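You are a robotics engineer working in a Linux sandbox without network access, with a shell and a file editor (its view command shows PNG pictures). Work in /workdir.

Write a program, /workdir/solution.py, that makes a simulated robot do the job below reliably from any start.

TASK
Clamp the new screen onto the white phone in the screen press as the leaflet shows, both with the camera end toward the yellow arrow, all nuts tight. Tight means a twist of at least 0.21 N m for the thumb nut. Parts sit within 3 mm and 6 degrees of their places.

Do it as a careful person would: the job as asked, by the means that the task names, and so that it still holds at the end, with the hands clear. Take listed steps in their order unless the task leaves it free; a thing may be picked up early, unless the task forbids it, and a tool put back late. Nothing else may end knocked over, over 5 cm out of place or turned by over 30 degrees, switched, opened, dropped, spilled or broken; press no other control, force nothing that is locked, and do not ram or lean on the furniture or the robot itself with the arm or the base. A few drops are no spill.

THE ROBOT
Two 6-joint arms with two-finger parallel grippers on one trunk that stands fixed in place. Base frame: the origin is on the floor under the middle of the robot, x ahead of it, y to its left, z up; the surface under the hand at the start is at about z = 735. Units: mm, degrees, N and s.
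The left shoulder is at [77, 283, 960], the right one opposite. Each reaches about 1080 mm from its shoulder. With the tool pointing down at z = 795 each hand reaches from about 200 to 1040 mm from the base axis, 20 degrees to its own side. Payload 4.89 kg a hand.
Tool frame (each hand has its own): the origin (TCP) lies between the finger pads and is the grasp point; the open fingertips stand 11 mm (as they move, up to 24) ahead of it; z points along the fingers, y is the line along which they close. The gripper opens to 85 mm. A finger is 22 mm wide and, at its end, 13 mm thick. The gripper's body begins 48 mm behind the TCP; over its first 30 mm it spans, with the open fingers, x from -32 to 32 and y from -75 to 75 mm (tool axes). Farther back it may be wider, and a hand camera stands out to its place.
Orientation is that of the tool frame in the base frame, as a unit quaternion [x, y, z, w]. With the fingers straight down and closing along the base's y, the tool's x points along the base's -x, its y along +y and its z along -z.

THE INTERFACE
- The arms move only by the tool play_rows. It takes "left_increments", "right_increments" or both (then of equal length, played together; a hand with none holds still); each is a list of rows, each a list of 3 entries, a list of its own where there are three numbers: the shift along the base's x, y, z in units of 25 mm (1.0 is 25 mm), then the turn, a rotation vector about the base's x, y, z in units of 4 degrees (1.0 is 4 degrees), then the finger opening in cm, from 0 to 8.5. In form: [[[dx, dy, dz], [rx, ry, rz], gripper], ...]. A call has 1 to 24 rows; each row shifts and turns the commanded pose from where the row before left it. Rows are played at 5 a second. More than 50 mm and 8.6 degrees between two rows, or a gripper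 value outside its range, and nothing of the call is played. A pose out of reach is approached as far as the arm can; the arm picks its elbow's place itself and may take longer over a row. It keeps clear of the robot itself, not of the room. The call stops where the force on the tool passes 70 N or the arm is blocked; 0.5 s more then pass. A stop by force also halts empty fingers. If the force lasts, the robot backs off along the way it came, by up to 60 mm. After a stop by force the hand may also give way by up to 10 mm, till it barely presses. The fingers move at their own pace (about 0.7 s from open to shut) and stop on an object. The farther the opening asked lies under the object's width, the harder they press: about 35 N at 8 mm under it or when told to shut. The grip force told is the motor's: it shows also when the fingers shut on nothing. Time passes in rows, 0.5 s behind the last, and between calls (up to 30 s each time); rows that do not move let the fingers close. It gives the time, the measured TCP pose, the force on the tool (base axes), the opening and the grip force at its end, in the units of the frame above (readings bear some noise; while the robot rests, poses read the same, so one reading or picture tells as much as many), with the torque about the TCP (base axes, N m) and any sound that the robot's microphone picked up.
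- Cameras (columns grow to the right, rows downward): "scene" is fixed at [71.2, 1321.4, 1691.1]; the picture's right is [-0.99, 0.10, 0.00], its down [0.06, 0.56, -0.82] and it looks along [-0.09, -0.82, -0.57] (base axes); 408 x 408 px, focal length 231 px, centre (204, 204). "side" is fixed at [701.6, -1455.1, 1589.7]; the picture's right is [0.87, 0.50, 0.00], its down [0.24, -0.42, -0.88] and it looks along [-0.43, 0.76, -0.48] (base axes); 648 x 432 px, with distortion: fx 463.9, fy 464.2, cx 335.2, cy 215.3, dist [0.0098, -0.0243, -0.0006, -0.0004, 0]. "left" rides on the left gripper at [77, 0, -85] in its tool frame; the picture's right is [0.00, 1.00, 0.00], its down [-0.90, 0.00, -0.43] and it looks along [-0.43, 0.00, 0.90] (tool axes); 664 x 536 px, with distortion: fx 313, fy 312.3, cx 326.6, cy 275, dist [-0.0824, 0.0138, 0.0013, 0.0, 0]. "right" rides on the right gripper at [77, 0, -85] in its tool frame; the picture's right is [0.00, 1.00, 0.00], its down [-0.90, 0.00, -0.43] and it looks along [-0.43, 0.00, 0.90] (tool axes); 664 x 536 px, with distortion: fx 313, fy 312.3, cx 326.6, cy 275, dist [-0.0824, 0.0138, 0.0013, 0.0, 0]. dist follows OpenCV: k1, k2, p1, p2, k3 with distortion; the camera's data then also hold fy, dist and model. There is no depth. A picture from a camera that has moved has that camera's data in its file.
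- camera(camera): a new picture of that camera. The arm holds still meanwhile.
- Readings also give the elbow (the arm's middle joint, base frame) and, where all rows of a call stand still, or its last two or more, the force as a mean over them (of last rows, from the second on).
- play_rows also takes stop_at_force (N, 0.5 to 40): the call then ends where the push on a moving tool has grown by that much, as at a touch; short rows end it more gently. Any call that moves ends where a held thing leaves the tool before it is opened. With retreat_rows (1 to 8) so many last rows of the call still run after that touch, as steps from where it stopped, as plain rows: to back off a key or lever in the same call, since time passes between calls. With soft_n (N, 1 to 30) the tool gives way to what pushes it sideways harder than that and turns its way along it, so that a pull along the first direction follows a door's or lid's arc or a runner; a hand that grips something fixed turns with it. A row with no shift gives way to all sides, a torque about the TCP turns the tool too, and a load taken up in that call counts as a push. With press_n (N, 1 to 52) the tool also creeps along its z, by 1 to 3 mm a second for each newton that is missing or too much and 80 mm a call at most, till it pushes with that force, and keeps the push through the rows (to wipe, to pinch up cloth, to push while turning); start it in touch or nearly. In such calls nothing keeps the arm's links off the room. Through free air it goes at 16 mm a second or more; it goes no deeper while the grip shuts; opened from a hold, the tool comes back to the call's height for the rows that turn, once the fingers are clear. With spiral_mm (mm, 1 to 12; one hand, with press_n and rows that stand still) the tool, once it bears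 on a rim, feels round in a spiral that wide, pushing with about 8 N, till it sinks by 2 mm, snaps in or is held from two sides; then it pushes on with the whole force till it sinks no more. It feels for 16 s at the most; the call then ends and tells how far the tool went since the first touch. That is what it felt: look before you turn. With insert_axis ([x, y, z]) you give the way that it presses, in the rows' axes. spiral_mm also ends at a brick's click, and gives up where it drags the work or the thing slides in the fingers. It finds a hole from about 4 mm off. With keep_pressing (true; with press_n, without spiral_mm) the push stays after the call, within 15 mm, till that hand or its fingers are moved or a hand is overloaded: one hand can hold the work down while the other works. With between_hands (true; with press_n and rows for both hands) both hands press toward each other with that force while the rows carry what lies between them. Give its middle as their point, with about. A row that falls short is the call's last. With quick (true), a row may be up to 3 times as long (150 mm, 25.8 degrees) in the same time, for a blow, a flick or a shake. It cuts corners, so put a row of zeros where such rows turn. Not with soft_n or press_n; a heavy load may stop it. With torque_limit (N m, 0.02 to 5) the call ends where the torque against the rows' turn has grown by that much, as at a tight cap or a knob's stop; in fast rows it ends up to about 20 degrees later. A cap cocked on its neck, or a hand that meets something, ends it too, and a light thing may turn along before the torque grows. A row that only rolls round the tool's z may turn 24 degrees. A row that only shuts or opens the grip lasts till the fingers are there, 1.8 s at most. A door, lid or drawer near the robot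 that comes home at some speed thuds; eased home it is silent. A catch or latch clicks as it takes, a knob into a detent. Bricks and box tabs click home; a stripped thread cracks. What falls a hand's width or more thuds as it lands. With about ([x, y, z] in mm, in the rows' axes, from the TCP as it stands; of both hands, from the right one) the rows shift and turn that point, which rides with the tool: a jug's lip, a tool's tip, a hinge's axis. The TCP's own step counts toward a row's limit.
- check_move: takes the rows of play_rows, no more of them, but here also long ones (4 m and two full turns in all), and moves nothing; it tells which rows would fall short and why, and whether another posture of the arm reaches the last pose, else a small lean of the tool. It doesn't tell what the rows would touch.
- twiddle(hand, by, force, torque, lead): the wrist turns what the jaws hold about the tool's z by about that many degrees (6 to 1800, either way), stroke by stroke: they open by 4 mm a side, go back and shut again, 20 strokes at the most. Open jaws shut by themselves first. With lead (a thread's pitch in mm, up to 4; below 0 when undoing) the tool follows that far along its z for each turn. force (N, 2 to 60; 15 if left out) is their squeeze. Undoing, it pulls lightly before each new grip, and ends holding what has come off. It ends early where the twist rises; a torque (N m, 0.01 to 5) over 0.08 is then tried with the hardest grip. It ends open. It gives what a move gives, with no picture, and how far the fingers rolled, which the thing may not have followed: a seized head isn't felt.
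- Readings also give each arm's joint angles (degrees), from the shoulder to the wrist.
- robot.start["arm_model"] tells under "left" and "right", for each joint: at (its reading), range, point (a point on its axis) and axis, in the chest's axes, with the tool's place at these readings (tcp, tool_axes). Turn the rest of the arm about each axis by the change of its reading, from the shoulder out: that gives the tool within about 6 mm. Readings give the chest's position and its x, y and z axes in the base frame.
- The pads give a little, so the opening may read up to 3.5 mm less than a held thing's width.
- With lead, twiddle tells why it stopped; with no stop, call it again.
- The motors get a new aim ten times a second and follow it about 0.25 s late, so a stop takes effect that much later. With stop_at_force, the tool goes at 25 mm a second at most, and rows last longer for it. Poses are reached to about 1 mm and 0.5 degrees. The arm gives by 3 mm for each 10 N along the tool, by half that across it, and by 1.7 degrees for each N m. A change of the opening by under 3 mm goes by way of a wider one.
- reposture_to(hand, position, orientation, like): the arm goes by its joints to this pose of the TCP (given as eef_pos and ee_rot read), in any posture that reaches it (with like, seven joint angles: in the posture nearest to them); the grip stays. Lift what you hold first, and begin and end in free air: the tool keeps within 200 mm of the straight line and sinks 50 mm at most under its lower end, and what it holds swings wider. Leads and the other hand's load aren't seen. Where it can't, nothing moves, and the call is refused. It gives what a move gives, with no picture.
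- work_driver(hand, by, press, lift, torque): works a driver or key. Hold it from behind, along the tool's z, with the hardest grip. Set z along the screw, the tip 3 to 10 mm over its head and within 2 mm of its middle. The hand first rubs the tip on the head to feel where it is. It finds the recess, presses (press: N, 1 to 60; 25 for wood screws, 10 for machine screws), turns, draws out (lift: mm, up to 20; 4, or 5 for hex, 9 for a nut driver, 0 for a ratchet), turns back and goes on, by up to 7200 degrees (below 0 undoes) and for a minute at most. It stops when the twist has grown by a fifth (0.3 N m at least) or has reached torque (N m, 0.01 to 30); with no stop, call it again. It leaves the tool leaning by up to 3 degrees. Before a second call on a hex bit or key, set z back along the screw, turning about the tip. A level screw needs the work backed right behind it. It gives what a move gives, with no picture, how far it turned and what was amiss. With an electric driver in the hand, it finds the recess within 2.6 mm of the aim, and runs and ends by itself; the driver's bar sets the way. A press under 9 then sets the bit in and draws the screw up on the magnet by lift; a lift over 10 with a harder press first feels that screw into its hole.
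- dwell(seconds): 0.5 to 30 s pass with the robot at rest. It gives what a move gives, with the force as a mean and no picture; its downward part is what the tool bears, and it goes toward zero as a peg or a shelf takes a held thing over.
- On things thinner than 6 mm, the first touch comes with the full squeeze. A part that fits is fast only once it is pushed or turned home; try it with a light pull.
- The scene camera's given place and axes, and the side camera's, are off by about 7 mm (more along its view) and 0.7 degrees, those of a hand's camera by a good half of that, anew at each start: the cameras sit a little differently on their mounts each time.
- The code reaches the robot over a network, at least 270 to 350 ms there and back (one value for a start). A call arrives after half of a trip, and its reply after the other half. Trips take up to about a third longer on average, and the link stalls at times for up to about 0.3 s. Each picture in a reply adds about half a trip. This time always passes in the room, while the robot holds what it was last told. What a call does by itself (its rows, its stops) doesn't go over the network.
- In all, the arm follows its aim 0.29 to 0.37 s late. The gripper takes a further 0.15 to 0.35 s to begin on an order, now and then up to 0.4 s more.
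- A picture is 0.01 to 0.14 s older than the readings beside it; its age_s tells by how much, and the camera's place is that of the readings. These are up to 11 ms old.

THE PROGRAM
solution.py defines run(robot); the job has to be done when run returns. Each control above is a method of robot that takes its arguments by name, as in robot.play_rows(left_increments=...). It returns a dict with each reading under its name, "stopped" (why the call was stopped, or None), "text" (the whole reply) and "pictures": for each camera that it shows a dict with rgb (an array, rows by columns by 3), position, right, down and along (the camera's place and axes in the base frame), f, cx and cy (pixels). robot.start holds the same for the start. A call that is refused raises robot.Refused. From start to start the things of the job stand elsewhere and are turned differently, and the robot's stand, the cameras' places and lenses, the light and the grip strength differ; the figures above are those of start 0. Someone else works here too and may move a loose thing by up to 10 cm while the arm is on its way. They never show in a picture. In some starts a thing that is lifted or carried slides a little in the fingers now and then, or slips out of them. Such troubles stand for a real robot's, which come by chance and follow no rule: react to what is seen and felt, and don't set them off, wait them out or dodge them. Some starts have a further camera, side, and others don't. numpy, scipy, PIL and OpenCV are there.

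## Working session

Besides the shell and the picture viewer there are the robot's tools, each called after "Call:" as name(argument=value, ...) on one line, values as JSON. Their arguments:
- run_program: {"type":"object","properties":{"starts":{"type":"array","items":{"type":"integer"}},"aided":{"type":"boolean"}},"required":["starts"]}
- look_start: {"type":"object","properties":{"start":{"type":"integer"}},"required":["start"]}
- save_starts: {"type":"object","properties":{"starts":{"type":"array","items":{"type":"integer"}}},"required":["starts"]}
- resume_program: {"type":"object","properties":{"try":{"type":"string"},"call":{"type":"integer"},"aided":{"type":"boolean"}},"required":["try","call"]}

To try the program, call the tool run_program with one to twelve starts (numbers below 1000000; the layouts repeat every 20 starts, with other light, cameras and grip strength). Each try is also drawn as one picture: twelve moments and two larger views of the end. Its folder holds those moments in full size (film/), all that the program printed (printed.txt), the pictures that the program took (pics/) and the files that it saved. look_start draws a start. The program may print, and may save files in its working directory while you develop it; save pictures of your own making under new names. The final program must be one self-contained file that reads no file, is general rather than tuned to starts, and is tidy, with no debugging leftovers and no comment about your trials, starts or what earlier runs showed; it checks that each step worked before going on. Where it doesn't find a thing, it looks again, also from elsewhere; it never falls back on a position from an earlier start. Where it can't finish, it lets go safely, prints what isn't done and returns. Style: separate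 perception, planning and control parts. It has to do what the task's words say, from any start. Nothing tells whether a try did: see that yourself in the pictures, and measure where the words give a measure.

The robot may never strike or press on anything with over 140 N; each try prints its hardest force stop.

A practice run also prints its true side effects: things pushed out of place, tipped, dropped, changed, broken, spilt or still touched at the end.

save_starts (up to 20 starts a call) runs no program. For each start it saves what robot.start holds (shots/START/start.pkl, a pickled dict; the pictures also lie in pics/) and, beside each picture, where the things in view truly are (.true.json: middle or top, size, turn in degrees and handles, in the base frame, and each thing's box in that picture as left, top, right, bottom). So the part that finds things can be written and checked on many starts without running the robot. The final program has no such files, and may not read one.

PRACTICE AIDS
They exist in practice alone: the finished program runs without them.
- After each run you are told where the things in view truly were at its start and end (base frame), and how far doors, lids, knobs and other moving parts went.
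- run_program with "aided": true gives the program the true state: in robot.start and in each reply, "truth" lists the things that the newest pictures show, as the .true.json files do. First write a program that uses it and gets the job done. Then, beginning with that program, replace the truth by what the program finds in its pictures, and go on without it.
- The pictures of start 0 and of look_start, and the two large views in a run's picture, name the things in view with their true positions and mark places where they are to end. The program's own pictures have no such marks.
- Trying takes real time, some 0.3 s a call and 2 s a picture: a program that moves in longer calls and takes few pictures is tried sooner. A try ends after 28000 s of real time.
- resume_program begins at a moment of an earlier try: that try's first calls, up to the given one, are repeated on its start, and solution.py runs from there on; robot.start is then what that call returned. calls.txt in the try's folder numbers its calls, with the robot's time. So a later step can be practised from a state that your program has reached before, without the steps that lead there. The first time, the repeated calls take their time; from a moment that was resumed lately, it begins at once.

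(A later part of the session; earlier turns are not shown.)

```bash
cd /workdir/dev/src; cat 50_plan.py
```

```text
# =============================================================================
# Planning: seats, viewpoints, grasps, pushes, free spots and paths
# =============================================================================

HOVER_HEIGHT = 122.0        # of the TCP over the mat; the empty hand clears the press there
CLUTTER_HEIGHT = 85.0       # allowed for whatever stands around the mat
PITCHES = (-15, 15, 30)     # a leaning tool reaches nearer to the trunk than an upright one


def seats():
    """The places of all parts in the press's frame, in the leaflet's order."""
    places = {BAR: [(36, 0, 90), (-36, 0, 90)], BUFFER: [(*stud, 0) for stud in STUDS]}
    places[NUT] = places[BUFFER]
    heights = np.cumsum([kind.height for kind in PARTS])
    return [Thing(kind, Pose.level(x, y, height, yaw))
            for kind, height in zip(PARTS, heights) for x, y, yaw in places.get(kind, [(0, 0, 0)])]


def alike_poses(thing):
    """All poses in which the thing would look and fit the same."""
    return [thing.pose.nudged([0, 0, 0, 0, 0, angle]) for angle in range(0, 360, thing.kind.symmetry)]


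def viewpoint(target, heading, pitch, distance):
    """The tool pose at which the clear part of the hand camera's picture is centred on a target."""
    axes = downward(heading, pitch)
    return Pose(axes, target - axes @ (distance * CLEAR_SIGHT + CAMERA_PLACE))


def survey_viewpoints(mat, round_number):
    """For each quarter of the mat a list of tool poses, the best first; later rounds look from elsewhere."""
    frame = Pose.level(*mat.p, wrap(mat.yaw, 180))
    shift = 25 * ((round_number + 1) % 3 - 1)
    return [[viewpoint(frame.apply([x + shift, y, 0]), heading + shift, pitch, 310)
             for pitch in (10, 0, -12, -24, 22) for heading in (0, 40, -40)]
            for x, y in [(-75, -125), (-75, 125), (110, 125), (110, -125)]]


def press_viewpoints(press):
    """Three lists of tool poses that look at the press from different sides."""
    return [[viewpoint(press.p + 10 * UP, heading + swing, pitch + lean, distance)
             for lean in (0, -12, 12) for swing in (0, 30, -30)]
            for heading, pitch, distance in [(-80, -20, 240), (0, 12, 220), (80, -20, 240)]]


class Terrain:
    """How high everything on the bench stands, less the thing that is to be moved."""

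    def __init__(self, bench, without=None):
        self.bench, self.grid = bench, bench.grid
        self.on_mat = self.grid.cover(MAT.body(bench.mat))
        self.heights = bench.level - MAT.height * ~self.on_mat
        for thing in bench.ribs() + bench.press_parts() + bench.stack() + bench.loose:
            if not (thing is without or without and thing.kind is without.kind and coincide(thing, without)):
                cells = self.grid.cover(thing.body(0.8))
                tops = np.minimum(thing.top_at(self.grid.points[cells]), thing.body()[:, 2].max())
                if without and thing in bench.loose and bench.lies_on(without, thing):
                    tops = np.clip(without.top_at(self.grid.points[cells]) - without.kind.height, tops - 2, tops)
                self.heights[cells] = np.maximum(self.heights[cells], tops)
        self.near_heights = cv2.dilate(self.heights, self.grid.disc(3))
        clutter = cv2.dilate(bench.clutter.astype(np.uint8), self.grid.disc(6))
        self.depth_in_clutter = self.grid.step * cv2.distanceTransform(clutter, cv2.DIST_L2, 3)

    def room_under(self, points):
        return (points[:, 2] - lookup(self.grid.cells(points), self.heights)).min()

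    def near_miss(self, points):
        """How far the points stand below things that they pass closely."""
        return np.clip((lookup(self.grid.cells(points), self.near_heights) - points[:, 2]).max(), 0, 6)

    def intrusion(self, points):
        """How far points reach in among the things around the mat, whose heights are not known."""
        low = points[points[:, 2] < self.bench.level + CLUTTER_HEIGHT]
        return min(lookup(self.grid.cells(low), self.depth_in_clutter).max(initial=0), 25.0)

    def share_on_unexplained(self, points):
        strange = lookup(self.grid.cells(points[points[:, 2] < self.bench.level + 15]), self.bench.unexplained)
        return strange.sum() / max(len(strange), 1)

    def highest_near(self, point, radius):
        near = np.linalg.norm(self.grid.points[..., :2] - point[:2], axis=-1) < radius
        return self.heights[near].max(initial=self.bench.level + CLUTTER_HEIGHT * self.bench.clutter[near].any())

    def resting(self, thing):
        """The thing, upper side as its face, without the slight slant or gap under it that measuring leaves."""
        pose = thing.upper_side if thing.pose.tilt > 2.5 else thing.upper_side.levelled()
        cells = self.grid.cover(thing.body())
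        underside = Thing(thing.kind, pose).top_at(self.grid.points[cells]) - thing.kind.height
        gap = (underside - self.heights[cells]).min(initial=np.inf)
        return Thing(thing.kind, pose.raised(-gap) if 0 < gap < 3 else pose)

    def crowding(self):
        """From 0 to 1, how unfit each cell is for a thing to lie on: taken, or too near the trunk."""
        bench, (x, y, _) = self.bench, np.moveaxis(self.grid.points, -1, 0)
        taken = 1.0 * ((self.heights > bench.level + 1) | bench.unexplained | ~self.on_mat)
        for rib in bench.ribs():
            taken[self.grid.cover(rib.body(1))] *= 0.5
        return np.maximum(taken, np.clip((np.maximum(280, 180 + 0.6 * np.abs(y)) - x) / 100, 0, 1))


class Approach:
    """One way to put the fingertips down beside a thing. `top` is an upright tool frame where they pass the
    height of its top face; the tool leans by `pitch` about their lower corner. They go down at `opening`
    and then close to `width`; depths are those of the closed fingertips."""

    def __init__(self, thing, top, pitch, width, opening):
        self.thing, self.face, self.top, self.width, self.opening = thing, thing.pose, top, width, opening
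        self.lean = Pose(turn([0, pitch, 0])) @ Pose(p=(8 * np.sign(pitch), 0, -tip_reach(width)))
        self.swing = (tip_reach(width) - tip_reach(opening)) * np.cos(np.radians(pitch))
        self.cost = 0.1 * abs(pitch)
        self.way = np.zeros(3)      # of the fingers once they are down

    def at_depth(self, depth):
        return self.top.advanced(depth) @ self.lean

    def depth_at(self, tool):
        return (self.top.inverse() @ tool @ self.lean.inverse()).p[2]

    def hand_at(self, depth):
        return self.at_depth(depth).advanced(tip_reach(self.width)).apply(swept_by_hand(self.width, self.opening))

    def sink(self, wanted, terrain):
        """Settle on the depth, as near to the wanted one as there is room for, and count the risks."""
        shares = np.linspace(0, 1, int(np.linalg.norm(self.way) / 10) + 1)
        hand = np.vstack([self.hand_at(wanted) + share * self.way for share in shares])
        self.depth = wanted + min(0.0, terrain.room_under(hand) - 0.3)
        self.holds = self.depth > min(0.5 * self.thing.kind.height, 4.5)
        self.pose, self.standoff = self.at_depth(self.depth), self.at_depth(-6)
        rise = max(terrain.bench.level + HOVER_HEIGHT, self.thing.pose.p[2] + 60) - self.pose.p[2]
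        self.hover = self.pose.advanced(rise / self.pose.R[2, 2])
        self.failures = terrain.bench.failures_at(self.thing)
        repeats = sum(np.linalg.norm(self.pose.p - tried.p) < 7 and abs(wrap(self.pose.yaw - tried.yaw, 180)) < 20
                      for tried in self.failures)
        self.cost += (15 * max(0.0, 0.85 - self.thing.quality) + 4 * repeats + 12 * terrain.share_on_unexplained(hand)
                      + (0.25 + 0.75 * len(self.failures)) * terrain.intrusion(hand)
                      + 0.4 * terrain.near_miss(hand + (wanted - self.depth) * UP))

    def held(self):
        """The thing as it will sit in the tool's frame."""
        return Thing(self.thing.kind, self.pose.inverse() @ self.face)

    def course(self):
        """The poses that follow the hover, and one a little beyond them toward the trunk, as a margin."""
        return (self.standoff.at_height(self.hover.p[2]), self.pose.shifted((-8, 0, -8)), self.pose.shifted(self.way))


class Grasp(Approach):
    """Taking a thing from above, with the tool turned by `angle`, shifted along the thing by `offset`,
    rolled against it by `roll`, and with the open fingers `gap` away from its sides."""

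    GAP_COSTS = {6.0: 0.0, 4.0: 1.5, 2.5: 4.0, 1.5: 10.0}

    def __init__(self, thing, face, terrain, angle, offset, roll, pitch, gap):
        kind = thing.kind
        middle = face.nudged([offset, 0, -kind.height / 2, roll, 0, 0])
        lower_edge = kind.height / 2 - kind.width / 2 * np.sin(np.radians(abs(roll)))
        top = middle.nudged([0, 0, lower_edge, 0, 0, angle]) @ Pose(POINTING_DOWN)
        super().__init__(thing, top, pitch, kind.width, kind.width + 2 * gap)
        self.sink(max(kind.height - 0.5, 3.5), terrain)
        self.face = Thing(kind, face).turned_over().pose if thing.is_face_down else face
        self.suits_press = not pitch and abs(offset) <= (12 if kind in LAYERS else 36)     # clear of the studs
        self.cost += (10 * (1 - min(self.depth, kind.height) / kind.height) + self.GAP_COSTS[gap]
                      + 0.1 * abs(offset) + 0.3 * abs(roll) + 5 * len(self.failures)
                      + 15 * (thing.is_face_down and not can_be_tipped(self.held())))


class Pinch(Approach):
    """Taking a flat thing that stands on edge by its two faces. The fingers come in along `line`, the z axis of
    a frame in the thing's middle plane."""

    def __init__(self, thing, terrain, line):
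        track = line.apply(np.arange(-80, 20)[:, None] * UP)
        inside = within(thing.kind.outline, thing.pose.inverse().apply(track)) > 0
        super().__init__(thing, Pose(line.R, track[inside.argmax()]), 0, thing.kind.height, thing.kind.height + 20)
        self.sink(14.0, terrain)
        self.holds = inside.any() and self.depth > 8
        self.cost += 0.1 * line.tilt + 0.1 * np.linalg.norm(line.p - thing.middle) + 0.5 * (14 - self.depth)


class Push(Approach):
    """Shoving a thing along `way` with the shut fingers, which reach `depth` below `height` behind it."""

    def __init__(self, thing, terrain, way, height, depth, heading, pitch):
        body, ahead = thing.body(), way / np.linalg.norm(way)
        super().__init__(thing, Pose(downward(heading), (*body.mean(0)[:2], height)), pitch, 0.0, 0.0)
        hand = self.hand_at(depth)
        overlap = (hand[hand[:, 2] < body[:, 2].max() + 2] @ ahead).max() - (body @ ahead).min()
        self.top, self.way = self.top.shifted(-(overlap + 4) * ahead), way + 4 * ahead
        self.sink(depth, terrain)


def grasps_of(thing, bench, awkward=False):
    """The grasps of a thing that leave its neighbours alone; if asked for, also leaning and far-out ones."""
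    terrain, kind = Terrain(bench, thing), thing.kind
    face, slant = terrain.resting(thing).pose, np.degrees(np.arcsin(thing.upper_side.R[2, 1]))
    rolls = [0.0] + (np.clip([-slant / 2, -slant], -15, 15).tolist() if kind in LAYERS and abs(slant) > 2.5 else [])
    near, far = ([0], [0]) if kind.is_round else (range(-36, 37, 4), range(-48, 49, 8))
    stances = set(itertools.product(near, rolls, [0]))
    if awkward:
        stances.update(itertools.product(far, [0], PITCHES))
        stances.update(itertools.product(far, rolls + [-12, -6, 6, 12] * (not kind.is_round), [0]))
    grasps = []
    for angle, stance in itertools.product(range(0, 360, min(kind.symmetry, 180)), sorted(stances)):
        options = [Grasp(thing, face, terrain, angle, *stance, gap) for gap in Grasp.GAP_COSTS]
        grasps += sorted((grasp for grasp in options if grasp.holds), key=lambda grasp: grasp.cost)[:1]
    return grasps


def pinches_of(thing, bench):
    terrain, pinches = Terrain(bench, thing), []
    for angle, offset, side in itertools.product(range(0, 360, 30), (0, 30, -30), (90, -90)):
        line = Pose(thing.pose.R @ turn(angle * UP) @ turn([side, 0, 0]), thing.middle)
        if line.R[2, 2] < 0 and line.tilt < 55:
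            pinches.append(Pinch(thing, terrain, line.nudged([offset, 0, 0, 0, 0, 0])))
            pinches[-1].cost += 2 * bool(angle % 90)
    return [pinch for pinch in pinches if pinch.holds]


def pushes_along(way, thing, terrain, height, depth):
    bearing = np.degrees(np.arctan2(way[1], way[0]))
    pushes = [Push(thing, terrain, way, height, depth, bearing + angle, pitch)
              for angle in (0, 90, 180, 270) for pitch in (0, *PITCHES)]
    return [push for push in pushes if push.holds]


def pushes_of(thing, bench):
    """The shoves that slide a clearly seen thing over the mat, the cheaper the more room it has afterward."""
    kind, terrain, pushes = thing.kind, Terrain(bench, thing), []
    face = terrain.resting(thing)
    for angle, distance in itertools.product(range(0, 360, 45 if kind.is_round else 90), (35, 60)):
        ahead = turn([0, 0, thing.pose.yaw + angle])[:, 0]
        way, corners = distance * ahead, thing.body()
        if thing.quality > 0.8 and within(MAT.body(bench.mat)[:4, :2], thing.pose.p + way) > 30:
            passed = terrain.crowding[bench.grid.cover(np.vstack([corners, corners + way]))].mean()
            around = terrain.crowding[bench.grid.cover(thing.body(15) + way)].mean()
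            rear = thing.pose.p + ahead * ((corners - thing.pose.p) @ ahead).min()
            for push in pushes_along(way, thing, terrain, face.top_at(rear), max(kind.height - 1, 3.5)):
                push.cost += 6 + 15 * (passed + around)
                pushes.append(push)
    return pushes


def topplings_of(thing, bench):
    """The shoves at its highest part that tip a thing on edge over, so that it lies face up."""
    axis = thing.pose.R[:, 2] * [1, 1, 0]
    top, terrain = thing.body()[:, 2].max(), Terrain(bench, thing)
    return [push for side in ((-1,) if thing.kind.back else (-1, 1))
            for push in pushes_along(24 * side * axis / np.linalg.norm(axis), thing, terrain, top, 7.0)]


def ways_to_shift(thing, bench):
    if thing.pose.tilt <= STEEP:
        return grasps_of(thing, bench, awkward=True) + pushes_of(thing, bench)
    if thing.kind.is_round:
        return topplings_of(thing, bench)
    return pinches_of(thing, bench) + (topplings_of(thing, bench) if thing.pose.tilt > 75 else [])


def laid_flat(held):
    """A held thing's pose in the tool frame once it is let go and its sideways slant has fallen flat."""
    normal = held.pose.R[:, 2]
    roll = np.arctan2(normal[1], -normal[2])
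    middle = held.pose.advanced(-held.kind.height / 2).p + held.kind.width / 2 * abs(np.sin(roll)) * UP
    return Pose(turn([-np.degrees(roll), 0, 0]) @ held.pose.R, middle).advanced(held.kind.height / 2)


def tool_poses_for(held, place):
    """The tool poses that put a held thing in a place."""
    return [pose @ laid_flat(held).inverse() for pose in alike_poses(place)]


def lean_to_lay_flat(held):
    """How far the tool would have to lean for a held thing to lie flat and face up."""
    return np.degrees(np.arccos(np.clip(-held.pose.R[2, 2], -1, 1)))


def can_be_tipped(held):
    """Whether a thing that cannot be laid face up reaches far enough ahead to be stood on edge and let fall."""
    lean, normal = lean_to_lay_flat(held), held.pose.R[:, 2]
    ahead = held.middle @ (UP - normal[2] * normal)
    return STEEP < lean < 120 or 120 <= lean < 155 and ahead > 0.25 * held.kind.length * np.sin(np.radians(lean))


def tipping_pose(held, place):
    """The tool pose that stands a held thing on its far edge, from where it falls face up into a place."""
    flat = place @ held.pose.inverse()
    ahead = flat.R[:, 2] * [1, 1, 0] / np.linalg.norm(flat.R[:2, 2])
    edge = place.p + ahead * ((held.kind.body(place) - place.p) @ ahead).max() - held.kind.height * UP
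    tipping = turn(np.cross(UP, ahead) * min(lean_to_lay_flat(held) - STEEP, 80))
    return Pose(tipping, edge) @ flat.shifted(-edge)


def open_hand(pose, width, extra):
    """The points of the hand at a tool pose, as it opens from a width."""
    return pose.advanced(tip_reach(width)).apply(swept_by_hand(width, min(width + extra, FULL_OPENING)))


def clears_hand(pose, width, terrain):
    """Whether the hand behind the fingertips, holding a part and then letting go, touches nothing."""
    hand = open_hand(pose, width, 9)
    return terrain.room_under(hand[(hand - pose.p) @ pose.R[:, 2] < tip_reach(width) - 12]) > 0


def poses_to_let_go(held, width, spot, terrain):
    """The tool poses at which a held thing can be left on a spot: face up, if the hold allows that."""
    places, poses = [spot, spot.nudged(HALF_TURN)], []
    if not can_be_tipped(held):
        held = held.turned_over() if lean_to_lay_flat(held) > 90 else held
        poses = [pose for place in places for pose in tool_poses_for(held, Thing(held.kind, place))]
        return [pose for pose in poses
                if clears_hand(pose, width, terrain) and not terrain.intrusion(open_hand(pose, width, 9))]
    for pose in (tipping_pose(held, place) for place in places):
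        arm_shadow = [pose.advanced(-back).at_height(spot.p[2]).p for back in (0, 80, 160, 240)]
        lack = max(0.0, -terrain.room_under(open_hand(pose, width, 25)))
        if lack < 25 and not terrain.intrusion(np.array(arm_shadow)):
            poses.append(pose.raised(lack))
    return poses


def cheapest(options, arm):
    """Of options (added cost, approach, seat or None) the best approach that the arm can make, with its seat."""
    def is_refused(pose):
        return any(np.linalg.norm(pose.p - other.p) < 12 and abs(wrap(pose.yaw - other.yaw)) < 20
                   and np.linalg.norm(pose.R[:, 2] - other.R[:, 2]) < 0.07 for other in refused)

    def gets_to(seat, grasp):
        return any(arm.reaches(goal) and arm.reaches(goal.raised(70)) for goal in tool_poses_for(grasp.held(), seat))

    refused = []
    for _, plan, seat in sorted(options, key=lambda option: option[0] + option[1].cost + arm.effort(option[1].hover)):
        if not is_refused(plan.pose) and arm.reaches(plan.pose) and (seat is None or gets_to(seat, plan)):
            if arm.way_to(plan.hover, *plan.course()):
                return plan, seat
            refused.append(plan.pose)
    return None, None


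def uppermost(thing, bench):
    """The thing itself, or what lies on top of it."""
    things = [thing]
    for _ in range(3):
        things = [upper for lower in things for upper in bench.covers(lower) or [lower]]
    return things


def obstacles_to(kind, bench):
    """What might be moved so that a part of the kind can be taken, each with the cost of that detour."""
    def strange_area_around(thing):
        return bench.unexplained[bench.grid.cover(thing.body(20))].sum()

    def crowds(other):
        return max(part.overlap(other, 25)[0] for part in parts)

    parts = bench.next_of_kind(kind)
    ranked = [(8, part) for part in parts]
    if parts:
        ranked += zip(itertools.count(14), sorted(filter(crowds, bench.loose), key=crowds, reverse=True))
    if all(part.is_overturned for part in parts):       # it may lie hidden under a layer
        layers = sorted((thing for thing in bench.loose if thing.kind in LAYERS), key=strange_area_around, reverse=True)
        ranked += zip(itertools.count(40 if parts else 8, 8), layers)
    return {upper: detour for detour, thing in ranked[::-1] for upper in uppermost(thing, bench)}


def next_move(seat, arm, bench, moved):
    """The best grasp of a part for the seat, and that seat; else a way to shift the part or something in
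    its way, and None. `moved` lists the kinds that were shifted for this seat already."""
    parts = bench.next_of_kind(seat.kind)
    options = [(0, grasp, seat) for part in parts if not (part.is_overturned or bench.covers(part))
               for grasp in grasps_of(part, bench) if grasp.suits_press]
    easy = cheapest([option for option in options if option[1].cost < 9], arm)
    if easy[0]:
        return easy
    options = [option for option in options if option[1].cost >= 9]
    for thing, detour in obstacles_to(seat.kind, bench).items():
        repeats = moved.count(thing.kind)
        if repeats < thing.kind.count + 2 * bool(parts):
            options += [(detour + 3 * repeats, plan, None) for plan in ways_to_shift(thing, bench)]
    return cheapest(options, arm)


def free_spots(kind, origin, terrain):
    """Places on the mat with room for a thing and the fingers, away from where it lay; best first."""
    bench, grid = terrain.bench, terrain.grid
    crowding = np.maximum(terrain.crowding, grid.cover(kind.body(origin, 5)))
    way = np.linalg.norm(grid.points[..., :2] - (origin.p[:2] + bench.mat.p[:2]) / 2, axis=-1)
    window, spots = Grid(grid.frame, (180, 180), grid.step), []
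    for yaw in range(0, 180, 45 if kind.is_round else 15):
        frame = grid.frame.nudged([0, 0, 0, 0, 0, yaw])
        fingers = frame.apply(lifted(rounded_box(40, kind.width + 50, 0), 0))
        cost = cv2.filter2D(crowding, -1, window.cover(kind.body(frame, 6)) + 0.3 * window.cover(fingers)) + 0.1 * way
        best = np.unravel_index(cost.argmin(), cost.shape)
        spots.append((cost[best], Pose(frame.R, (*grid.points[best][:2], bench.level + kind.height))))
    return [pose for _, pose in sorted(spots, key=lambda pair: pair[0])]


def carrying_path(straight, hang, terrain):
    """A straight path raised in one arch over all that stands near it; `hang` is the load's reach below the TCP."""
    heights = np.array([terrain.highest_near(pose.p, 95) + hang + 10 for pose in straight])
    heights[[0, -1]] = np.maximum(heights[[0, -1]], [straight[0].p[2], straight[-1].p[2]])
    heights = np.minimum(np.maximum.accumulate(heights), np.maximum.accumulate(heights[::-1])[::-1])
    for k in range(len(heights) - 2, 0, -1):
        heights[k] = max(heights[k], heights[k + 1] - 15)
    return [pose.at_height(height) for pose, height in zip(straight, heights)]
```

```bash
cd /workdir/dev/src; cat 60_control.py
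```

```text
# =============================================================================
# Control: one arm
# =============================================================================

class Setback(Exception):
    """A step did not work as planned."""


class Chain:
    """Kinematics of one arm, to judge reach and to unwind the wrist the right way round."""

    def __init__(self, model, chest):
        self.rest = np.array(model["at"], float)
        self.limits = np.array(model["range"], float)
        self.axes = np.array(model["axis"], float) @ chest.R.T
        self.points = chest.apply(model["point"])
        self.tool = chest @ Pose(np.array(model["tool_axes"]).T, model["tcp"])
        self.moving = self.limits[:, 1] > self.limits[:, 0]

    def forward(self, joints):
        """The tool's pose, its Jacobian (mm and degrees for each degree) and the places of the joints."""
        link, axes, points = Pose(), [], []
        for axis, point, angle in zip(self.axes, self.points, joints - self.rest):
            axes.append(link.R @ axis)
            points.append(link.apply(point))
            rotation = turn(axis * angle)
            link = link @ Pose(rotation, point - rotation @ point)
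        tool = link @ self.tool
        return tool, np.c_[np.radians(np.cross(axes, tool.p - np.array(points))), axes].T, np.array(points)

    def solve(self, goal, margin=4.0):
        """Joint angles for the goal in the starting posture; None if it is out of reach or brings the wrist low."""
        joints = self.rest.copy()
        joints[-1] += self.axes[-1, 2] * wrap(goal.yaw - self.tool.yaw)
        for _ in range(40):
            tool, jacobian, places = self.forward(joints)
            miss = np.r_[goal.p - tool.p, turn_vector(goal.R @ tool.R.T)]
            if np.abs(miss).max() < 0.5:
                joints[-1] = wrap(joints[-1])
                room = np.minimum(joints - self.limits[:, 0], self.limits[:, 1] - joints)
                wrist_is_high = places[-3:-1, 2].min() > goal.p[2] + 60
                return joints if room[self.moving].min() > margin and wrist_is_high else None
            step = np.linalg.solve(jacobian.T @ jacobian + 0.01 * np.eye(len(joints)), jacobian.T @ miss)
            joints = joints + step / max(1.0, np.abs(step).max() / 15)
        return None

    def spin(self, joints_from, joints_to):
        """The turn about the vertical that the first and the last joint make together."""
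        change = joints_to - joints_from
        return change[0] * self.axes[0, 2] + change[-1] * self.axes[-1, 2]


class Arm:
    """Moves one hand and keeps track of its commanded pose and of what it holds."""

    ROWS_PER_CALL = 24
    LOAD_LOST = "left the tool"

    def __init__(self, robot, side):
        self.robot, self.side = robot, side
        start = robot.start
        self.read(start)
        self.aim = self.pose
        self.asked_opening = min(self.opening, FULL_OPENING)
        self.held = None        # posed in the tool frame
        self.held_width = 0.0
        chest = Pose(np.array(start["chest axes"]).T, start["chest position"])
        self.chain = Chain(start["arm_model"][side], chest)
        self.mount = Mount(start["pictures"][side], self.pose)

    def read(self, reply):
        side = self.side
        self.reply = reply
        self.pose = Pose(Rotation.from_quat(reply[side + "_ee_rot"]).as_matrix(), reply[side + "_eef_pos"])
        self.force = np.array(reply[side + "_contact_force"], float)
        self.opening = float(reply[side + "_grip_width"])
        self.squeeze = float(reply[side + "_gripper_force"])
        self.joints = np.array(reply[side + "_joint angles"], float)

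    def view_of(self, picture):
        return View(picture, self.pose, self.opening, self.mount)

    def look(self):
        reply = self.robot.camera(camera=self.side)
        return self.view_of(reply["pictures"][self.side])

    def load(self):
        """The held thing in the base frame."""
        return Thing(self.held.kind, self.pose @ self.held.pose)

    def grips(self, width):
        return -4 < self.opening - width < 3

    def reaches(self, pose):
        return self.chain.solve(pose) is not None

    def commands(self, thing):
        """Whether the arm gets over a thing with reach to spare."""
        outward = (thing.middle - self.chain.points[0]) * [1, 1, 0]
        heading, beyond = np.degrees(np.arctan2(outward[1], outward[0])), 40 * outward / np.linalg.norm(outward)
        return self.reaches(Pose(downward(heading), thing.middle + beyond).raised(HOVER_HEIGHT + 20))

    def is_near(self, pose):
        return np.linalg.norm((pose.p - self.aim.p)[:2]) < 25 and abs(wrap(pose.yaw - self.aim.yaw)) < 25

    def effort(self, pose):
        """A cost for a pose that is far away or winds the wrist up."""
        outward = pose.p - self.chain.points[0]
        wrist = wrap(pose.heading - np.degrees(np.arctan2(outward[1], outward[0])))
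        return (wrist / 120) ** 2 + np.linalg.norm(pose.p - self.aim.p) / 500 - 1.5 * self.is_near(pose)

    def waypoints(self, goals, step=40.0, angle=8.0):
        """Poses along straight lines through the goals, with the wrist turning the way it can."""
        poses, joints = [self.aim], self.joints
        for goal in goals:
            start = poses[-1]
            spin = wrap(goal.yaw - start.yaw)
            solved = self.chain.solve(goal, margin=-10)
            if solved is not None:
                spin += 360 * round((self.chain.spin(joints, solved) - spin) / 360)
                joints = solved
            lean = turn_vector(turn(-spin * UP) @ goal.R @ start.R.T)
            count = np.ceil(max(np.linalg.norm(goal.p - start.p) / step, (abs(spin) + np.linalg.norm(lean)) / angle, 1))
            poses += [Pose(turn(share * spin * UP) @ turn(share * lean) @ start.R, start.p + share * (goal.p - start.p))
                      for share in np.arange(1, count + 1) / count]
        return poses

    def rows(self, poses):
        return [[((b.p - a.p) / 25).tolist(), (turn_vector(b.R @ a.R.T) / 4).tolist(), self.asked_opening / 10]
                for a, b in zip(poses, poses[1:])]

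    def can_follow(self, *goals):
        """Whether the robot itself finds the way through the goals in reach and clear of its body."""
        rows = self.rows(self.waypoints(goals, 150, 45))[:self.ROWS_PER_CALL]
        return not any("fall short" in key for key in self.robot.check_move(**{self.side + "_increments": rows}))

    def play(self, poses, **options):
        """Pass through the poses, one a row; tells whether all rows ran."""
        rows = self.rows(poses)
        for first in range(0, len(rows), self.ROWS_PER_CALL):
            chunk = {self.side + "_increments": rows[first:first + self.ROWS_PER_CALL]}
            self.read(self.robot.play_rows(**chunk, **options))
            reason = self.reply["stopped"] or ""
            self.aim = self.pose if reason else poses[-1]
            if self.held and (self.LOAD_LOST in reason or not self.grips(self.held_width)):
                kind, self.held, self.aim = self.held.kind, None, self.pose
                raise Setback(f"the {kind.name} slipped out of the fingers")
            if reason:
                return False
        return True

    def move(self, *goals, step=40.0):
        """Go through the goals in free air, `step` mm a row."""
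        poses = self.waypoints(goals, step)
        for _ in range(3):
            if self.play(poses + poses[-1:]):
                distance, angle = self.aim.gap_to(self.pose)
                if distance < 10 and angle < 4:
                    return self.trim()
                poses = [self.aim] * 3
            elif self.LOAD_LOST in self.reply["stopped"]:       # late word of a slip; the hand is free
                poses = self.waypoints(goals, step)
            else:
                raise Setback(f"the {self.side} arm was stopped: {self.reply['stopped']}")
        self.aim = self.pose
        raise Setback(f"the {self.side} arm fell short of its goal")

    def trim(self):
        """Take half of the motors' standing error into the aim, so that the next move makes it good."""
        if np.linalg.norm(self.force) < 2.5:
            half_turn = turn(turn_vector(self.aim.R.T @ self.pose.R) / 2)
            self.aim = Pose(self.aim.R @ half_turn, (self.aim.p + self.pose.p) / 2)

    def way_to(self, goal, *onward):
        """The corners of a way to the goal that keeps to the higher of its two ends, or else of the straight
        one; None if the arm can follow neither, and go on from there as given."""
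        height = max(self.aim.p[2], goal.p[2])
        ways = [self.aim.at_height(height), goal.at_height(height), goal], [goal]
        return next((way for way in ways if self.can_follow(*way, *onward)), None)

    def travel(self, goal):
        """Go to a pose in free air; tells whether there was a way."""
        way = self.way_to(goal)
        if way:
            self.move(*way)
        return bool(way)

    def settle(self, goal, tolerance=0.45):
        """Come to rest at the goal as exactly as the motors allow; the height may be off twice as far."""
        for _ in range(6):
            if np.linalg.norm((self.pose.p - goal.p) * [1, 1, 0.5]) < tolerance and goal.gap_to(self.pose)[1] < 0.8:
                return
            self.move(goal, step=10)
        if goal.gap_to(self.pose)[0] > 3.5:
            raise Setback(f"the {self.side} arm does not come to its goal")

    def feel(self, goal, force, step=2.0, expected_within=0.0):
        """Go slowly toward the goal until something is touched; tells whether it was. A jolt of the arm feels
        like a touch too, so it takes two stops in one place, or one as near to the goal as was expected."""
        for _ in range(5):
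            before = self.pose
            touched = not self.play(self.waypoints([goal], step), stop_at_force=force)
            self.trim()
            if not touched or before.gap_to(self.pose)[0] < 1 or goal.gap_to(self.pose)[0] < expected_within:
                break
        return touched

    def feel_for_hole(self):
        self.play([self.aim] * 5, press_n=10, spiral_mm=3)
        self.aim = self.pose

    def grip(self, opening):
        self.asked_opening = opening
        self.play([self.aim] * 4)

    def twiddle(self, angle, torque):
        """Turn a nut down its thread; gives how far the fingers rolled and the twist at which they stopped, or 0."""
        reply = self.robot.twiddle(hand=self.side, by=angle, lead=THREAD_PITCH, torque=torque)
        self.read(reply)
        self.aim, self.held = self.pose, None
        self.asked_opening = min(self.opening, FULL_OPENING)
        rolled, reason = abs(float(reply["fingers rolled"])), reply["stopped"] or ""
        slipped_at = re.search(r"at about ([\d.]+) N m", reason)
        if slipped_at:
            return rolled, float(slipped_at[1])
        if "twist" in reason:
            return rolled, torque
        if reason or rolled < 1:
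            raise Setback(f"the thumb nut could not be turned: {reason}")
        return rolled, 0.0
```

```bash
cd /workdir/dev/src; cat 70_job.py
```

```text
# =============================================================================
# Control: looking, handling and the job itself
# =============================================================================

TABLE_HEIGHT = 735.0        # a first guess; the press's measured height replaces it
HIGH = 1070.0               # a height of the TCP that clears all on the table


def locate_mat(robot, arms):
    """The mat's rough pose from the first pictures; if they do not show it, the hands look around."""
    pictures = robot.start["pictures"]
    views = [View(pictures["scene"])] + [arm.view_of(pictures[arm.side]) for arm in arms]
    for arm, heading in itertools.product(arms, (0, 60, -60, 0)):
        mat = find_mat(views, TABLE_HEIGHT + MAT.height)
        if mat:
            return mat
        arm.move(Pose(downward(heading), arm.aim.p))
        views.append(arm.look())
    raise Setback("the mat with the press is not to be seen")


def stations(arm):
    """An arm's pose beside the mat, and the one so far out that its shoulder is turned away from the mat too."""
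    side = np.sign(arm.chain.points[0, 1])
    return Pose(downward(0), (480, 600 * side, HIGH)), Pose(downward(90 * side), (100, 880 * side, HIGH))


def park(arm):
    raised = Pose(downward(0), (np.clip(arm.aim.p[0], 450, 600), arm.aim.p[1], max(arm.aim.p[2], 890)))
    arm.move(raised, raised.at_height(HIGH), *stations(arm))


class Scout:
    """Takes the hand's camera around and keeps the bench up to date."""

    def __init__(self, arm, bench):
        self.arm, self.bench, self.rounds = arm, bench, 0

    def look_from(self, choices):
        """A view from the first reachable pose of each list."""
        views = [self.arm.look() for poses in choices if any(map(self.arm.travel, filter(self.arm.reaches, poses)))]
        return views or [self.arm.look()]

    def survey(self):
        """Look the whole mat over, and the press from three sides."""
        bench, mount = self.bench, self.arm.mount
        self.arm.asked_opening = FULL_OPENING
        for _ in range(4):
            views = self.look_from(survey_viewpoints(bench.mat, self.rounds))
            self.rounds += 1
            if not bench.find_press(views):
                bench.lay_mat(find_mat(views, bench.level) or bench.mat)
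                continue
            views += self.look_from(press_viewpoints(bench.press))
            if bench.measure_press(views) if mount.calibrated else bench.calibrate(mount, views):
                bench.measure_mat(views)
                bench.loose = [thing for thing in bench.loose if thing.quality > 0.8]
                bench.update(views)
                bench.find_lost()
                return
        raise Setback("the press is not to be seen")

    def glance(self):
        """Bring what the camera sees from here up to date."""
        view, bench = self.arm.look(), self.bench
        if share_in_sight(Thing(PRESS, bench.press), view) > 0.7 and not bench.measure_press([view]):
            raise Setback("the press is not where it was")
        bench.update([view])

    def check_seat(self, seat):
        """Look down on a seat; gives the part in it."""
        view = self.arm.look()
        part = self.bench.placed(seat).body(0.5)
        seen = self.bench.measure_press([view], [part]) and self.bench.seen_in(seat, [view])
        if not seen:
            raise Setback(f"the {seat.kind.name} is not seen in its place")
        return seen


class Handler:
    """What the hand does with the parts."""

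    def __init__(self, arm, bench):
        self.arm, self.bench = arm, bench

    def hover(self, plan):
        self.arm.asked_opening = max(plan.opening, 30.0)
        if not self.arm.travel(plan.hover):
            raise Setback(f"the arm finds no way to the {plan.thing.kind.name}")

    def rise(self):
        """Straight up, slowly at first, until the hand clears the press."""
        arm, height = self.arm, self.bench.level + HOVER_HEIGHT
        if arm.aim.p[2] < height + 20:
            steps = [arm.aim.raised(6), arm.aim.raised(12), arm.aim.raised(24)]
            arm.move(*steps, arm.aim.at_height(max(height, arm.aim.p[2] + 45)))

    def reach_down(self, plan):
        """Put the fingers down beside the thing; where they cannot go deep, feel for what it lies on."""
        arm, name, shallow = self.arm, plan.thing.kind.name, plan.depth < 3.6
        if arm.asked_opening != plan.opening:
            arm.grip(plan.opening)
        arm.move(plan.standoff.at_height(arm.aim.p[2]))
        if arm.feel(plan.standoff, 5, step=4):
            raise Setback(f"the hand met something on its way down to the {name}")
        arm.settle(plan.standoff, 0.7)
        if arm.feel(plan.at_depth(plan.depth + shallow * (plan.swing + 1.5)), 4):
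            if plan.depth_at(arm.pose) - plan.swing < min(0.4 * plan.depth, plan.depth - 2):
                raise Setback(f"the fingers did not get down beside the {name}")
            bite = 1.0 if shallow and plan.swing else -0.2
            arm.move(arm.pose.shifted((bite - plan.swing) * plan.top.R[:, 2]))
        elif abs(plan.depth_at(arm.pose) - plan.depth) > 0.8:
            arm.move(plan.pose)

    def pick(self, grasp):
        arm, kind = self.arm, grasp.thing.kind
        self.bench.failures.append((grasp.thing, grasp.pose))      # until it has worked
        self.reach_down(grasp)
        arm.grip(max(grasp.width - 9, 0.0))
        if not arm.grips(grasp.width):
            arm.grip(grasp.opening)
            raise Setback(f"the fingers did not close on the {kind.name}")
        held = Thing(kind, Pose(grasp.held().pose.R, arm.pose.inverse().apply(grasp.face.p)))
        arm.held, arm.held_width = Thing(kind, held.pose.shifted(held.middle * [0, -1, 0])), grasp.width
        if arm.feel(grasp.pose.raised(10), 12, step=4):
            arm.held = None
            arm.grip(grasp.opening)
            raise Setback(f"the {kind.name} does not come up")
        self.bench.loose.remove(grasp.thing)
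        self.bench.failures.pop()

    def shove(self, push):
        """Push a thing along the mat, or over; it stops at whatever resists."""
        arm, thing = self.arm, push.thing
        self.bench.failures.append((thing, push.pose))      # counts for as long as the thing lies there
        self.reach_down(push)
        start = arm.aim
        arm.feel(start.shifted(push.way), 12, step=4)
        thing.pose = thing.pose.shifted(0.9 * (arm.aim.p - start.p))
        arm.move(arm.aim.shifted(-3 * push.way / np.linalg.norm(push.way)))
        self.rise()
        arm.grip(FULL_OPENING)

    def carry(self, goals, rise, terrain):
        """Take the held thing to at least `rise` above the best of the tool poses; gives that pose."""
        arm = self.arm
        for goal in sorted(goals, key=arm.effort):
            above = goal.raised(rise)
            if arm.reaches(goal) and arm.reaches(above):
                hang = max(pose.p[2] - arm.held.kind.body(pose @ arm.held.pose)[:, 2].min() for pose in (arm.aim, goal))
                hang = max(hang, tip_reach(arm.opening)) + 0.05 * arm.held.kind.length      # a long part may droop
                path = carrying_path(arm.waypoints([above], 35), hang, terrain)
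                if arm.can_follow(*path[::4], goal):
                    arm.move(*path)
                    return goal
        return None

    def release(self):
        """Let go and rise; a thing that is to tip over gets room for that first."""
        arm = self.arm
        tipping, arm.held = can_be_tipped(arm.held), None
        arm.grip(min(arm.held_width + (25 if tipping else 9), FULL_OPENING))
        if tipping:
            arm.move(arm.aim.advanced(-60), step=8)
        self.rise()

    def lay_down(self, height):
        """Lower the held thing onto whatever is below it, expected with the TCP at `height`, and let go."""
        arm = self.arm
        if not arm.feel(arm.aim.at_height(height + 12), 4, step=4):
            arm.feel(arm.aim.at_height(height - 4), 4)
        self.bench.loose.append(Thing(arm.held.kind, arm.load().pose, MIN_QUALITY))
        self.release()

    def set_aside(self, origin, rise=18.0):
        """Lay the held thing down on a free spot of the mat, away from `origin`."""
        held, terrain = self.arm.held, Terrain(self.bench)
        for spot in free_spots(held.kind, origin, terrain):
            goal = self.carry(poses_to_let_go(held, self.arm.held_width, spot, terrain), rise, terrain)
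            if goal:
                return self.lay_down(goal.p[2])
        raise Setback(f"there is no room to lay the {held.kind.name} down")

    def measure_load(self, view):
        """The held part as a view shows it."""
        kind, expected = self.arm.held.kind, self.arm.load().pose
        spread = (4, 1, 1, 1, 2, 3) if kind.is_round else (5, 1.5, 4, 4, 5, 2)
        seen = fit_pose(kind, expected, [view], spread, WIDE[1:])
        if seen.quality < 0.7:
            seen = clearest([seen, fit_pose(kind, expected, [view], LOOSE, (16, 11) + WIDE)])
        return seen

    def aim_at(self, seat):
        """Measure the held part and the press in one picture; gives the tool pose that seats the part."""
        arm, bench, kind = self.arm, self.bench, seat.kind
        view = arm.look()
        seen = self.measure_load(view)
        if seen.quality < 0.55:
            raise Setback(f"the {kind.name} is not seen in the fingers")
        arm.held = Thing(kind, arm.pose.inverse() @ seen.pose)
        if not bench.measure_press([view], [seen.body(1)]):
            raise Setback("the press is not where it was")
        goal = min(tool_poses_for(arm.held, bench.placed(seat)), key=lambda pose: pose.gap_to(arm.pose)[1])
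        if goal.tilt < 2:
            goal = Pose(downward(goal.heading), goal.p)
            goal = goal.shifted(bench.placed(seat).pose.p - goal.apply(laid_flat(arm.held).p))
        if not clears_hand(goal, kind.width, Terrain(bench)):
            raise Setback(f"the {kind.name} sits too far askew in the fingers")
        return goal

    def catches_on_guides(self, height):
        """Lower a layer by `height` to between the guides; tells whether one of them tipped it in the fingers."""
        arm = self.arm
        arm.feel(arm.aim.raised(-height), 10)
        seen = self.measure_load(arm.look())
        return abs(turn_vector(arm.load().pose.R.T @ seen.pose.R)[1]) > 2.5

    def push_home(self, goal, enough):
        """Lower the held part until at most `enough` is left, or as far as it goes; gives what is left."""
        self.arm.feel(self.arm.aim.at_height(goal.p[2] - 2.5), 10, expected_within=enough + 2.5)
        return self.arm.pose.p[2] - goal.p[2]

    def insert(self, seat):
        """Bring the held part into its seat, a nut onto its thread; the fingers keep hold of it."""
        arm, bench, kind = self.arm, self.bench, seat.kind
        bottom = seat.pose.p[2] - kind.height
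        entry = (GUIDE.height if kind in LAYERS else STUD.height) - bottom + 2
        if not self.carry(tool_poses_for(arm.held, bench.placed(seat)), STUD.height - bottom + 7, Terrain(bench)):
            raise Setback(f"the arm cannot bring the {kind.name} to its place")
        goal = self.aim_at(seat)
        for attempt in range(4):
            if kind in LAYERS or attempt or goal.tilt > 2 or np.linalg.norm((goal.p - arm.pose.p)[:2]) > 4:
                arm.move(goal.at_height(max(arm.aim.p[2], goal.p[2] + entry + 2)), goal.raised(entry + 2), step=15)
                goal = self.aim_at(seat)
            arm.settle(goal.raised(entry))
            if not (kind is SCREEN and self.catches_on_guides(entry - 6)):
                fingertips = goal.apply([(x, 0, tip_reach(kind.width)) for x in (-11, 11)])[:, 2].min()
                home = THREAD_ENTRY if kind is NUT else max(0.0, bench.press.p[2] + bottom - fingertips)
                left = self.push_home(goal, home + 1.5)
                if attempt and left > max(home + 2.5, entry - 6):
                    arm.feel_for_hole()
                    left = self.push_home(goal, home + 1.5)
                if left < home + 2.5:
                    return
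            arm.move(arm.aim.at_height(goal.p[2] + entry + 2), step=6)
        raise Setback(f"the {kind.name} does not go into its place")

    def screw(self, depth, torque):
        """Turn the nut between the fingers down by `depth`, or until it resists with the torque,
        and rise from it. Gives the angle turned and the twist that was reached."""
        wanted, turned, twists = 360 * depth / THREAD_PITCH, 0.0, [0.0]
        while wanted - turned > 20 and max(twists) < torque and np.count_nonzero(twists) < 3:
            rolled, twist = self.arm.twiddle(min(wanted - turned, 1800), torque)
            turned += rolled
            twists.append(twist)
        self.rise()
        return turned, max(twists)


class Job:
    """The leaflet's steps in their order, each checked and, if need be, tried again."""

    ATTEMPTS = 8
    SNUG, ENOUGH, TIGHT = 0.08, 0.23, 0.3       # N m
    STAYED_PUT = 45.0       # the fingers may roll that far on a nut that is tight already

    def __init__(self, robot, arms, bench):
        self.robot, self.bench, self.seats = robot, bench, seats()
        self.employ(*(arms[::-1] if bench.mat.p[1] > 0 else arms))

    def employ(self, arm, idle):
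        self.arm, self.idle = arm, idle
        self.scout, self.hand = Scout(arm, self.bench), Handler(arm, self.bench)

    def choose_arm(self, *groups):
        """Change arms if only the idle one commands a thing of a group; the earlier groups decide."""
        working, idle = ([any(map(arm.commands, things)) for things in groups] for arm in (self.arm, self.idle))
        if idle > working:
            park(self.arm)
            self.employ(self.idle, self.arm)
            self.arm.move(stations(self.arm)[0])
            self.scout.survey()

    def run(self):
        park(self.idle)
        for seat in self.seats:
            self.persist(self.fit_nut if seat.kind is NUT else self.fit_part, seat)
        self.tighten_nuts()

    def left_undone(self):
        empty = [seat for seat in self.seats if seat not in self.bench.mounted]
        return [f"fit the {seat.kind.name}" for seat in empty] + ["tighten the nuts"]

    def persist(self, step, seat):
        """Do a step; after a setback, take stock and begin it anew."""
        for attempt in range(self.ATTEMPTS):
            try:
                if attempt:
                    self.take_stock(seat)
                return step(seat)
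            except (Setback, self.robot.Refused) as setback:
                print(f"Setback with the {seat.kind.name}: {setback}")
        raise Setback(f"no success with the {seat.kind.name} in {self.ATTEMPTS} attempts")

    def get_clear(self):
        """Empty the hand and take it up from the bench."""
        arm = self.arm
        if arm.squeeze > 8 and not arm.held:
            arm.grip(min(arm.opening + 9, FULL_OPENING))
        self.hand.rise()
        if arm.held:
            self.hand.set_aside(self.bench.press, rise=CLUTTER_HEIGHT)

    def take_stock(self, seat):
        """Get clear and look everything over; the part may have dropped into its seat, or anywhere."""
        bench = self.bench
        self.get_clear()
        self.scout.survey()
        if seat not in bench.mounted and bench.seen_in(seat, bench.views):
            bench.mount(seat)

    def fetch(self, seat):
        """Take the part for a seat in hand, first moving whatever is in its way."""
        bench, moved, surveyed, looked = self.bench, [], False, False
        for _ in range(24):
            if not bench.of_kind(seat.kind) and not surveyed:
                self.scout.survey()
                surveyed = True
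            wanted = [thing for part in bench.next_of_kind(seat.kind) for thing in uppermost(part, bench)]
            self.choose_arm(wanted, [bench.placed(seat)])
            plan, leads_to_seat = next_move(bench.placed(seat), self.arm, bench, moved)
            if plan is None:
                break
            if not (looked and self.arm.is_near(plan.hover)):
                self.hand.hover(plan)
                self.scout.glance()
                looked = True
            elif leads_to_seat:
                return self.hand.pick(plan)
            else:
                self.shift(plan)
                moved, surveyed, looked = moved + [plan.thing.kind], plan.thing.is_overturned, False
        raise Setback("it is not to be found within reach")

    def shift(self, plan):
        """Move a thing elsewhere or turn it face up, and see how it lies then."""
        if isinstance(plan, Push):
            self.hand.shove(plan)
        else:
            self.hand.pick(plan)
            self.hand.set_aside(plan.thing.pose)
        if plan.thing.is_overturned:
            self.scout.survey()
        else:
            self.scout.glance()

    def fit_part(self, seat):
        if seat not in self.bench.mounted:
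            self.fetch(seat)
            self.hand.insert(seat)
            self.hand.release()
            self.scout.check_seat(seat)
            self.bench.mount(seat)

    def fit_nut(self, seat):
        """Run a nut down until it nearly bears; any farther, it would lever up the bar's other end."""
        if seat not in self.bench.mounted:
            self.fetch(seat)
            self.hand.insert(seat)
            self.hand.screw(THREAD_ENTRY - 0.4, self.SNUG)
        else:
            self.hand.hover(self.grasp_on(self.bench.placed(seat)))
        for _ in range(3):
            nut = self.scout.check_seat(seat)
            self.bench.mount(seat)
            height = nut.pose.p[2] - self.bench.placed(seat).pose.p[2]
            if height < 2.2:
                return
            self.turn_nut(nut, min(height, THREAD_ENTRY) - 1, self.SNUG)
        raise Setback("it does not run down its thread")

    def grasp_on(self, nut):
        grasps = grasps_of(Thing(NUT, nut.pose.levelled()), self.bench)
        grasp, _ = cheapest([(0, grasp, None) for grasp in grasps], self.arm)
        if grasp is None:
            raise Setback("the fingers have no room beside it")
        return grasp

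    def turn_nut(self, nut, depth, torque):
        self.hand.reach_down(self.grasp_on(nut))
        return self.hand.screw(depth, torque)

    def tighten(self, seat):
        """Turn a mounted nut tight; gives the angle that took."""
        self.choose_arm([self.bench.placed(seat)])
        self.hand.hover(self.grasp_on(self.bench.placed(seat)))
        turned, twist = self.turn_nut(self.scout.check_seat(seat), 4.0, self.TIGHT)
        if twist < self.ENOUGH:
            raise Setback(f"it does not draw tight, but turns at {twist:.2f} N m")
        return turned

    def tighten_nuts(self):
        """Go round crosswise until no nut gives any more, since each one eases its neighbours."""
        nuts = [seat for seat in self.seats if seat.kind is NUT]
        for _ in range(5):
            if max([self.persist(self.tighten, seat) for seat in nuts]) < self.STAYED_PUT:
                return
        raise Setback("the nuts keep giving")

    def withdraw(self):
        """Leave the bench with empty hands."""
        try:
            self.get_clear()
        except Setback:
            if self.arm.held:
                self.hand.lay_down(self.bench.level + 10)
        park(self.arm)


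def run(robot):
    job = None
    try:
        arms = [Arm(robot, "right"), Arm(robot, "left")]
        job = Job(robot, arms, Bench(locate_mat(robot, arms)))
        job.run()
        print("The screen is clamped onto the phone and all four nuts are tight.")
    except (Setback, robot.Refused) as setback:
        print(f"Stopped: {setback}. Not done: {', '.join(job.left_undone()) if job else 'the whole job'}.")
    try:
        if job:
            job.withdraw()
    except (Setback, robot.Refused) as setback:
        print(f"The hand could not be drawn back: {setback}.")
```

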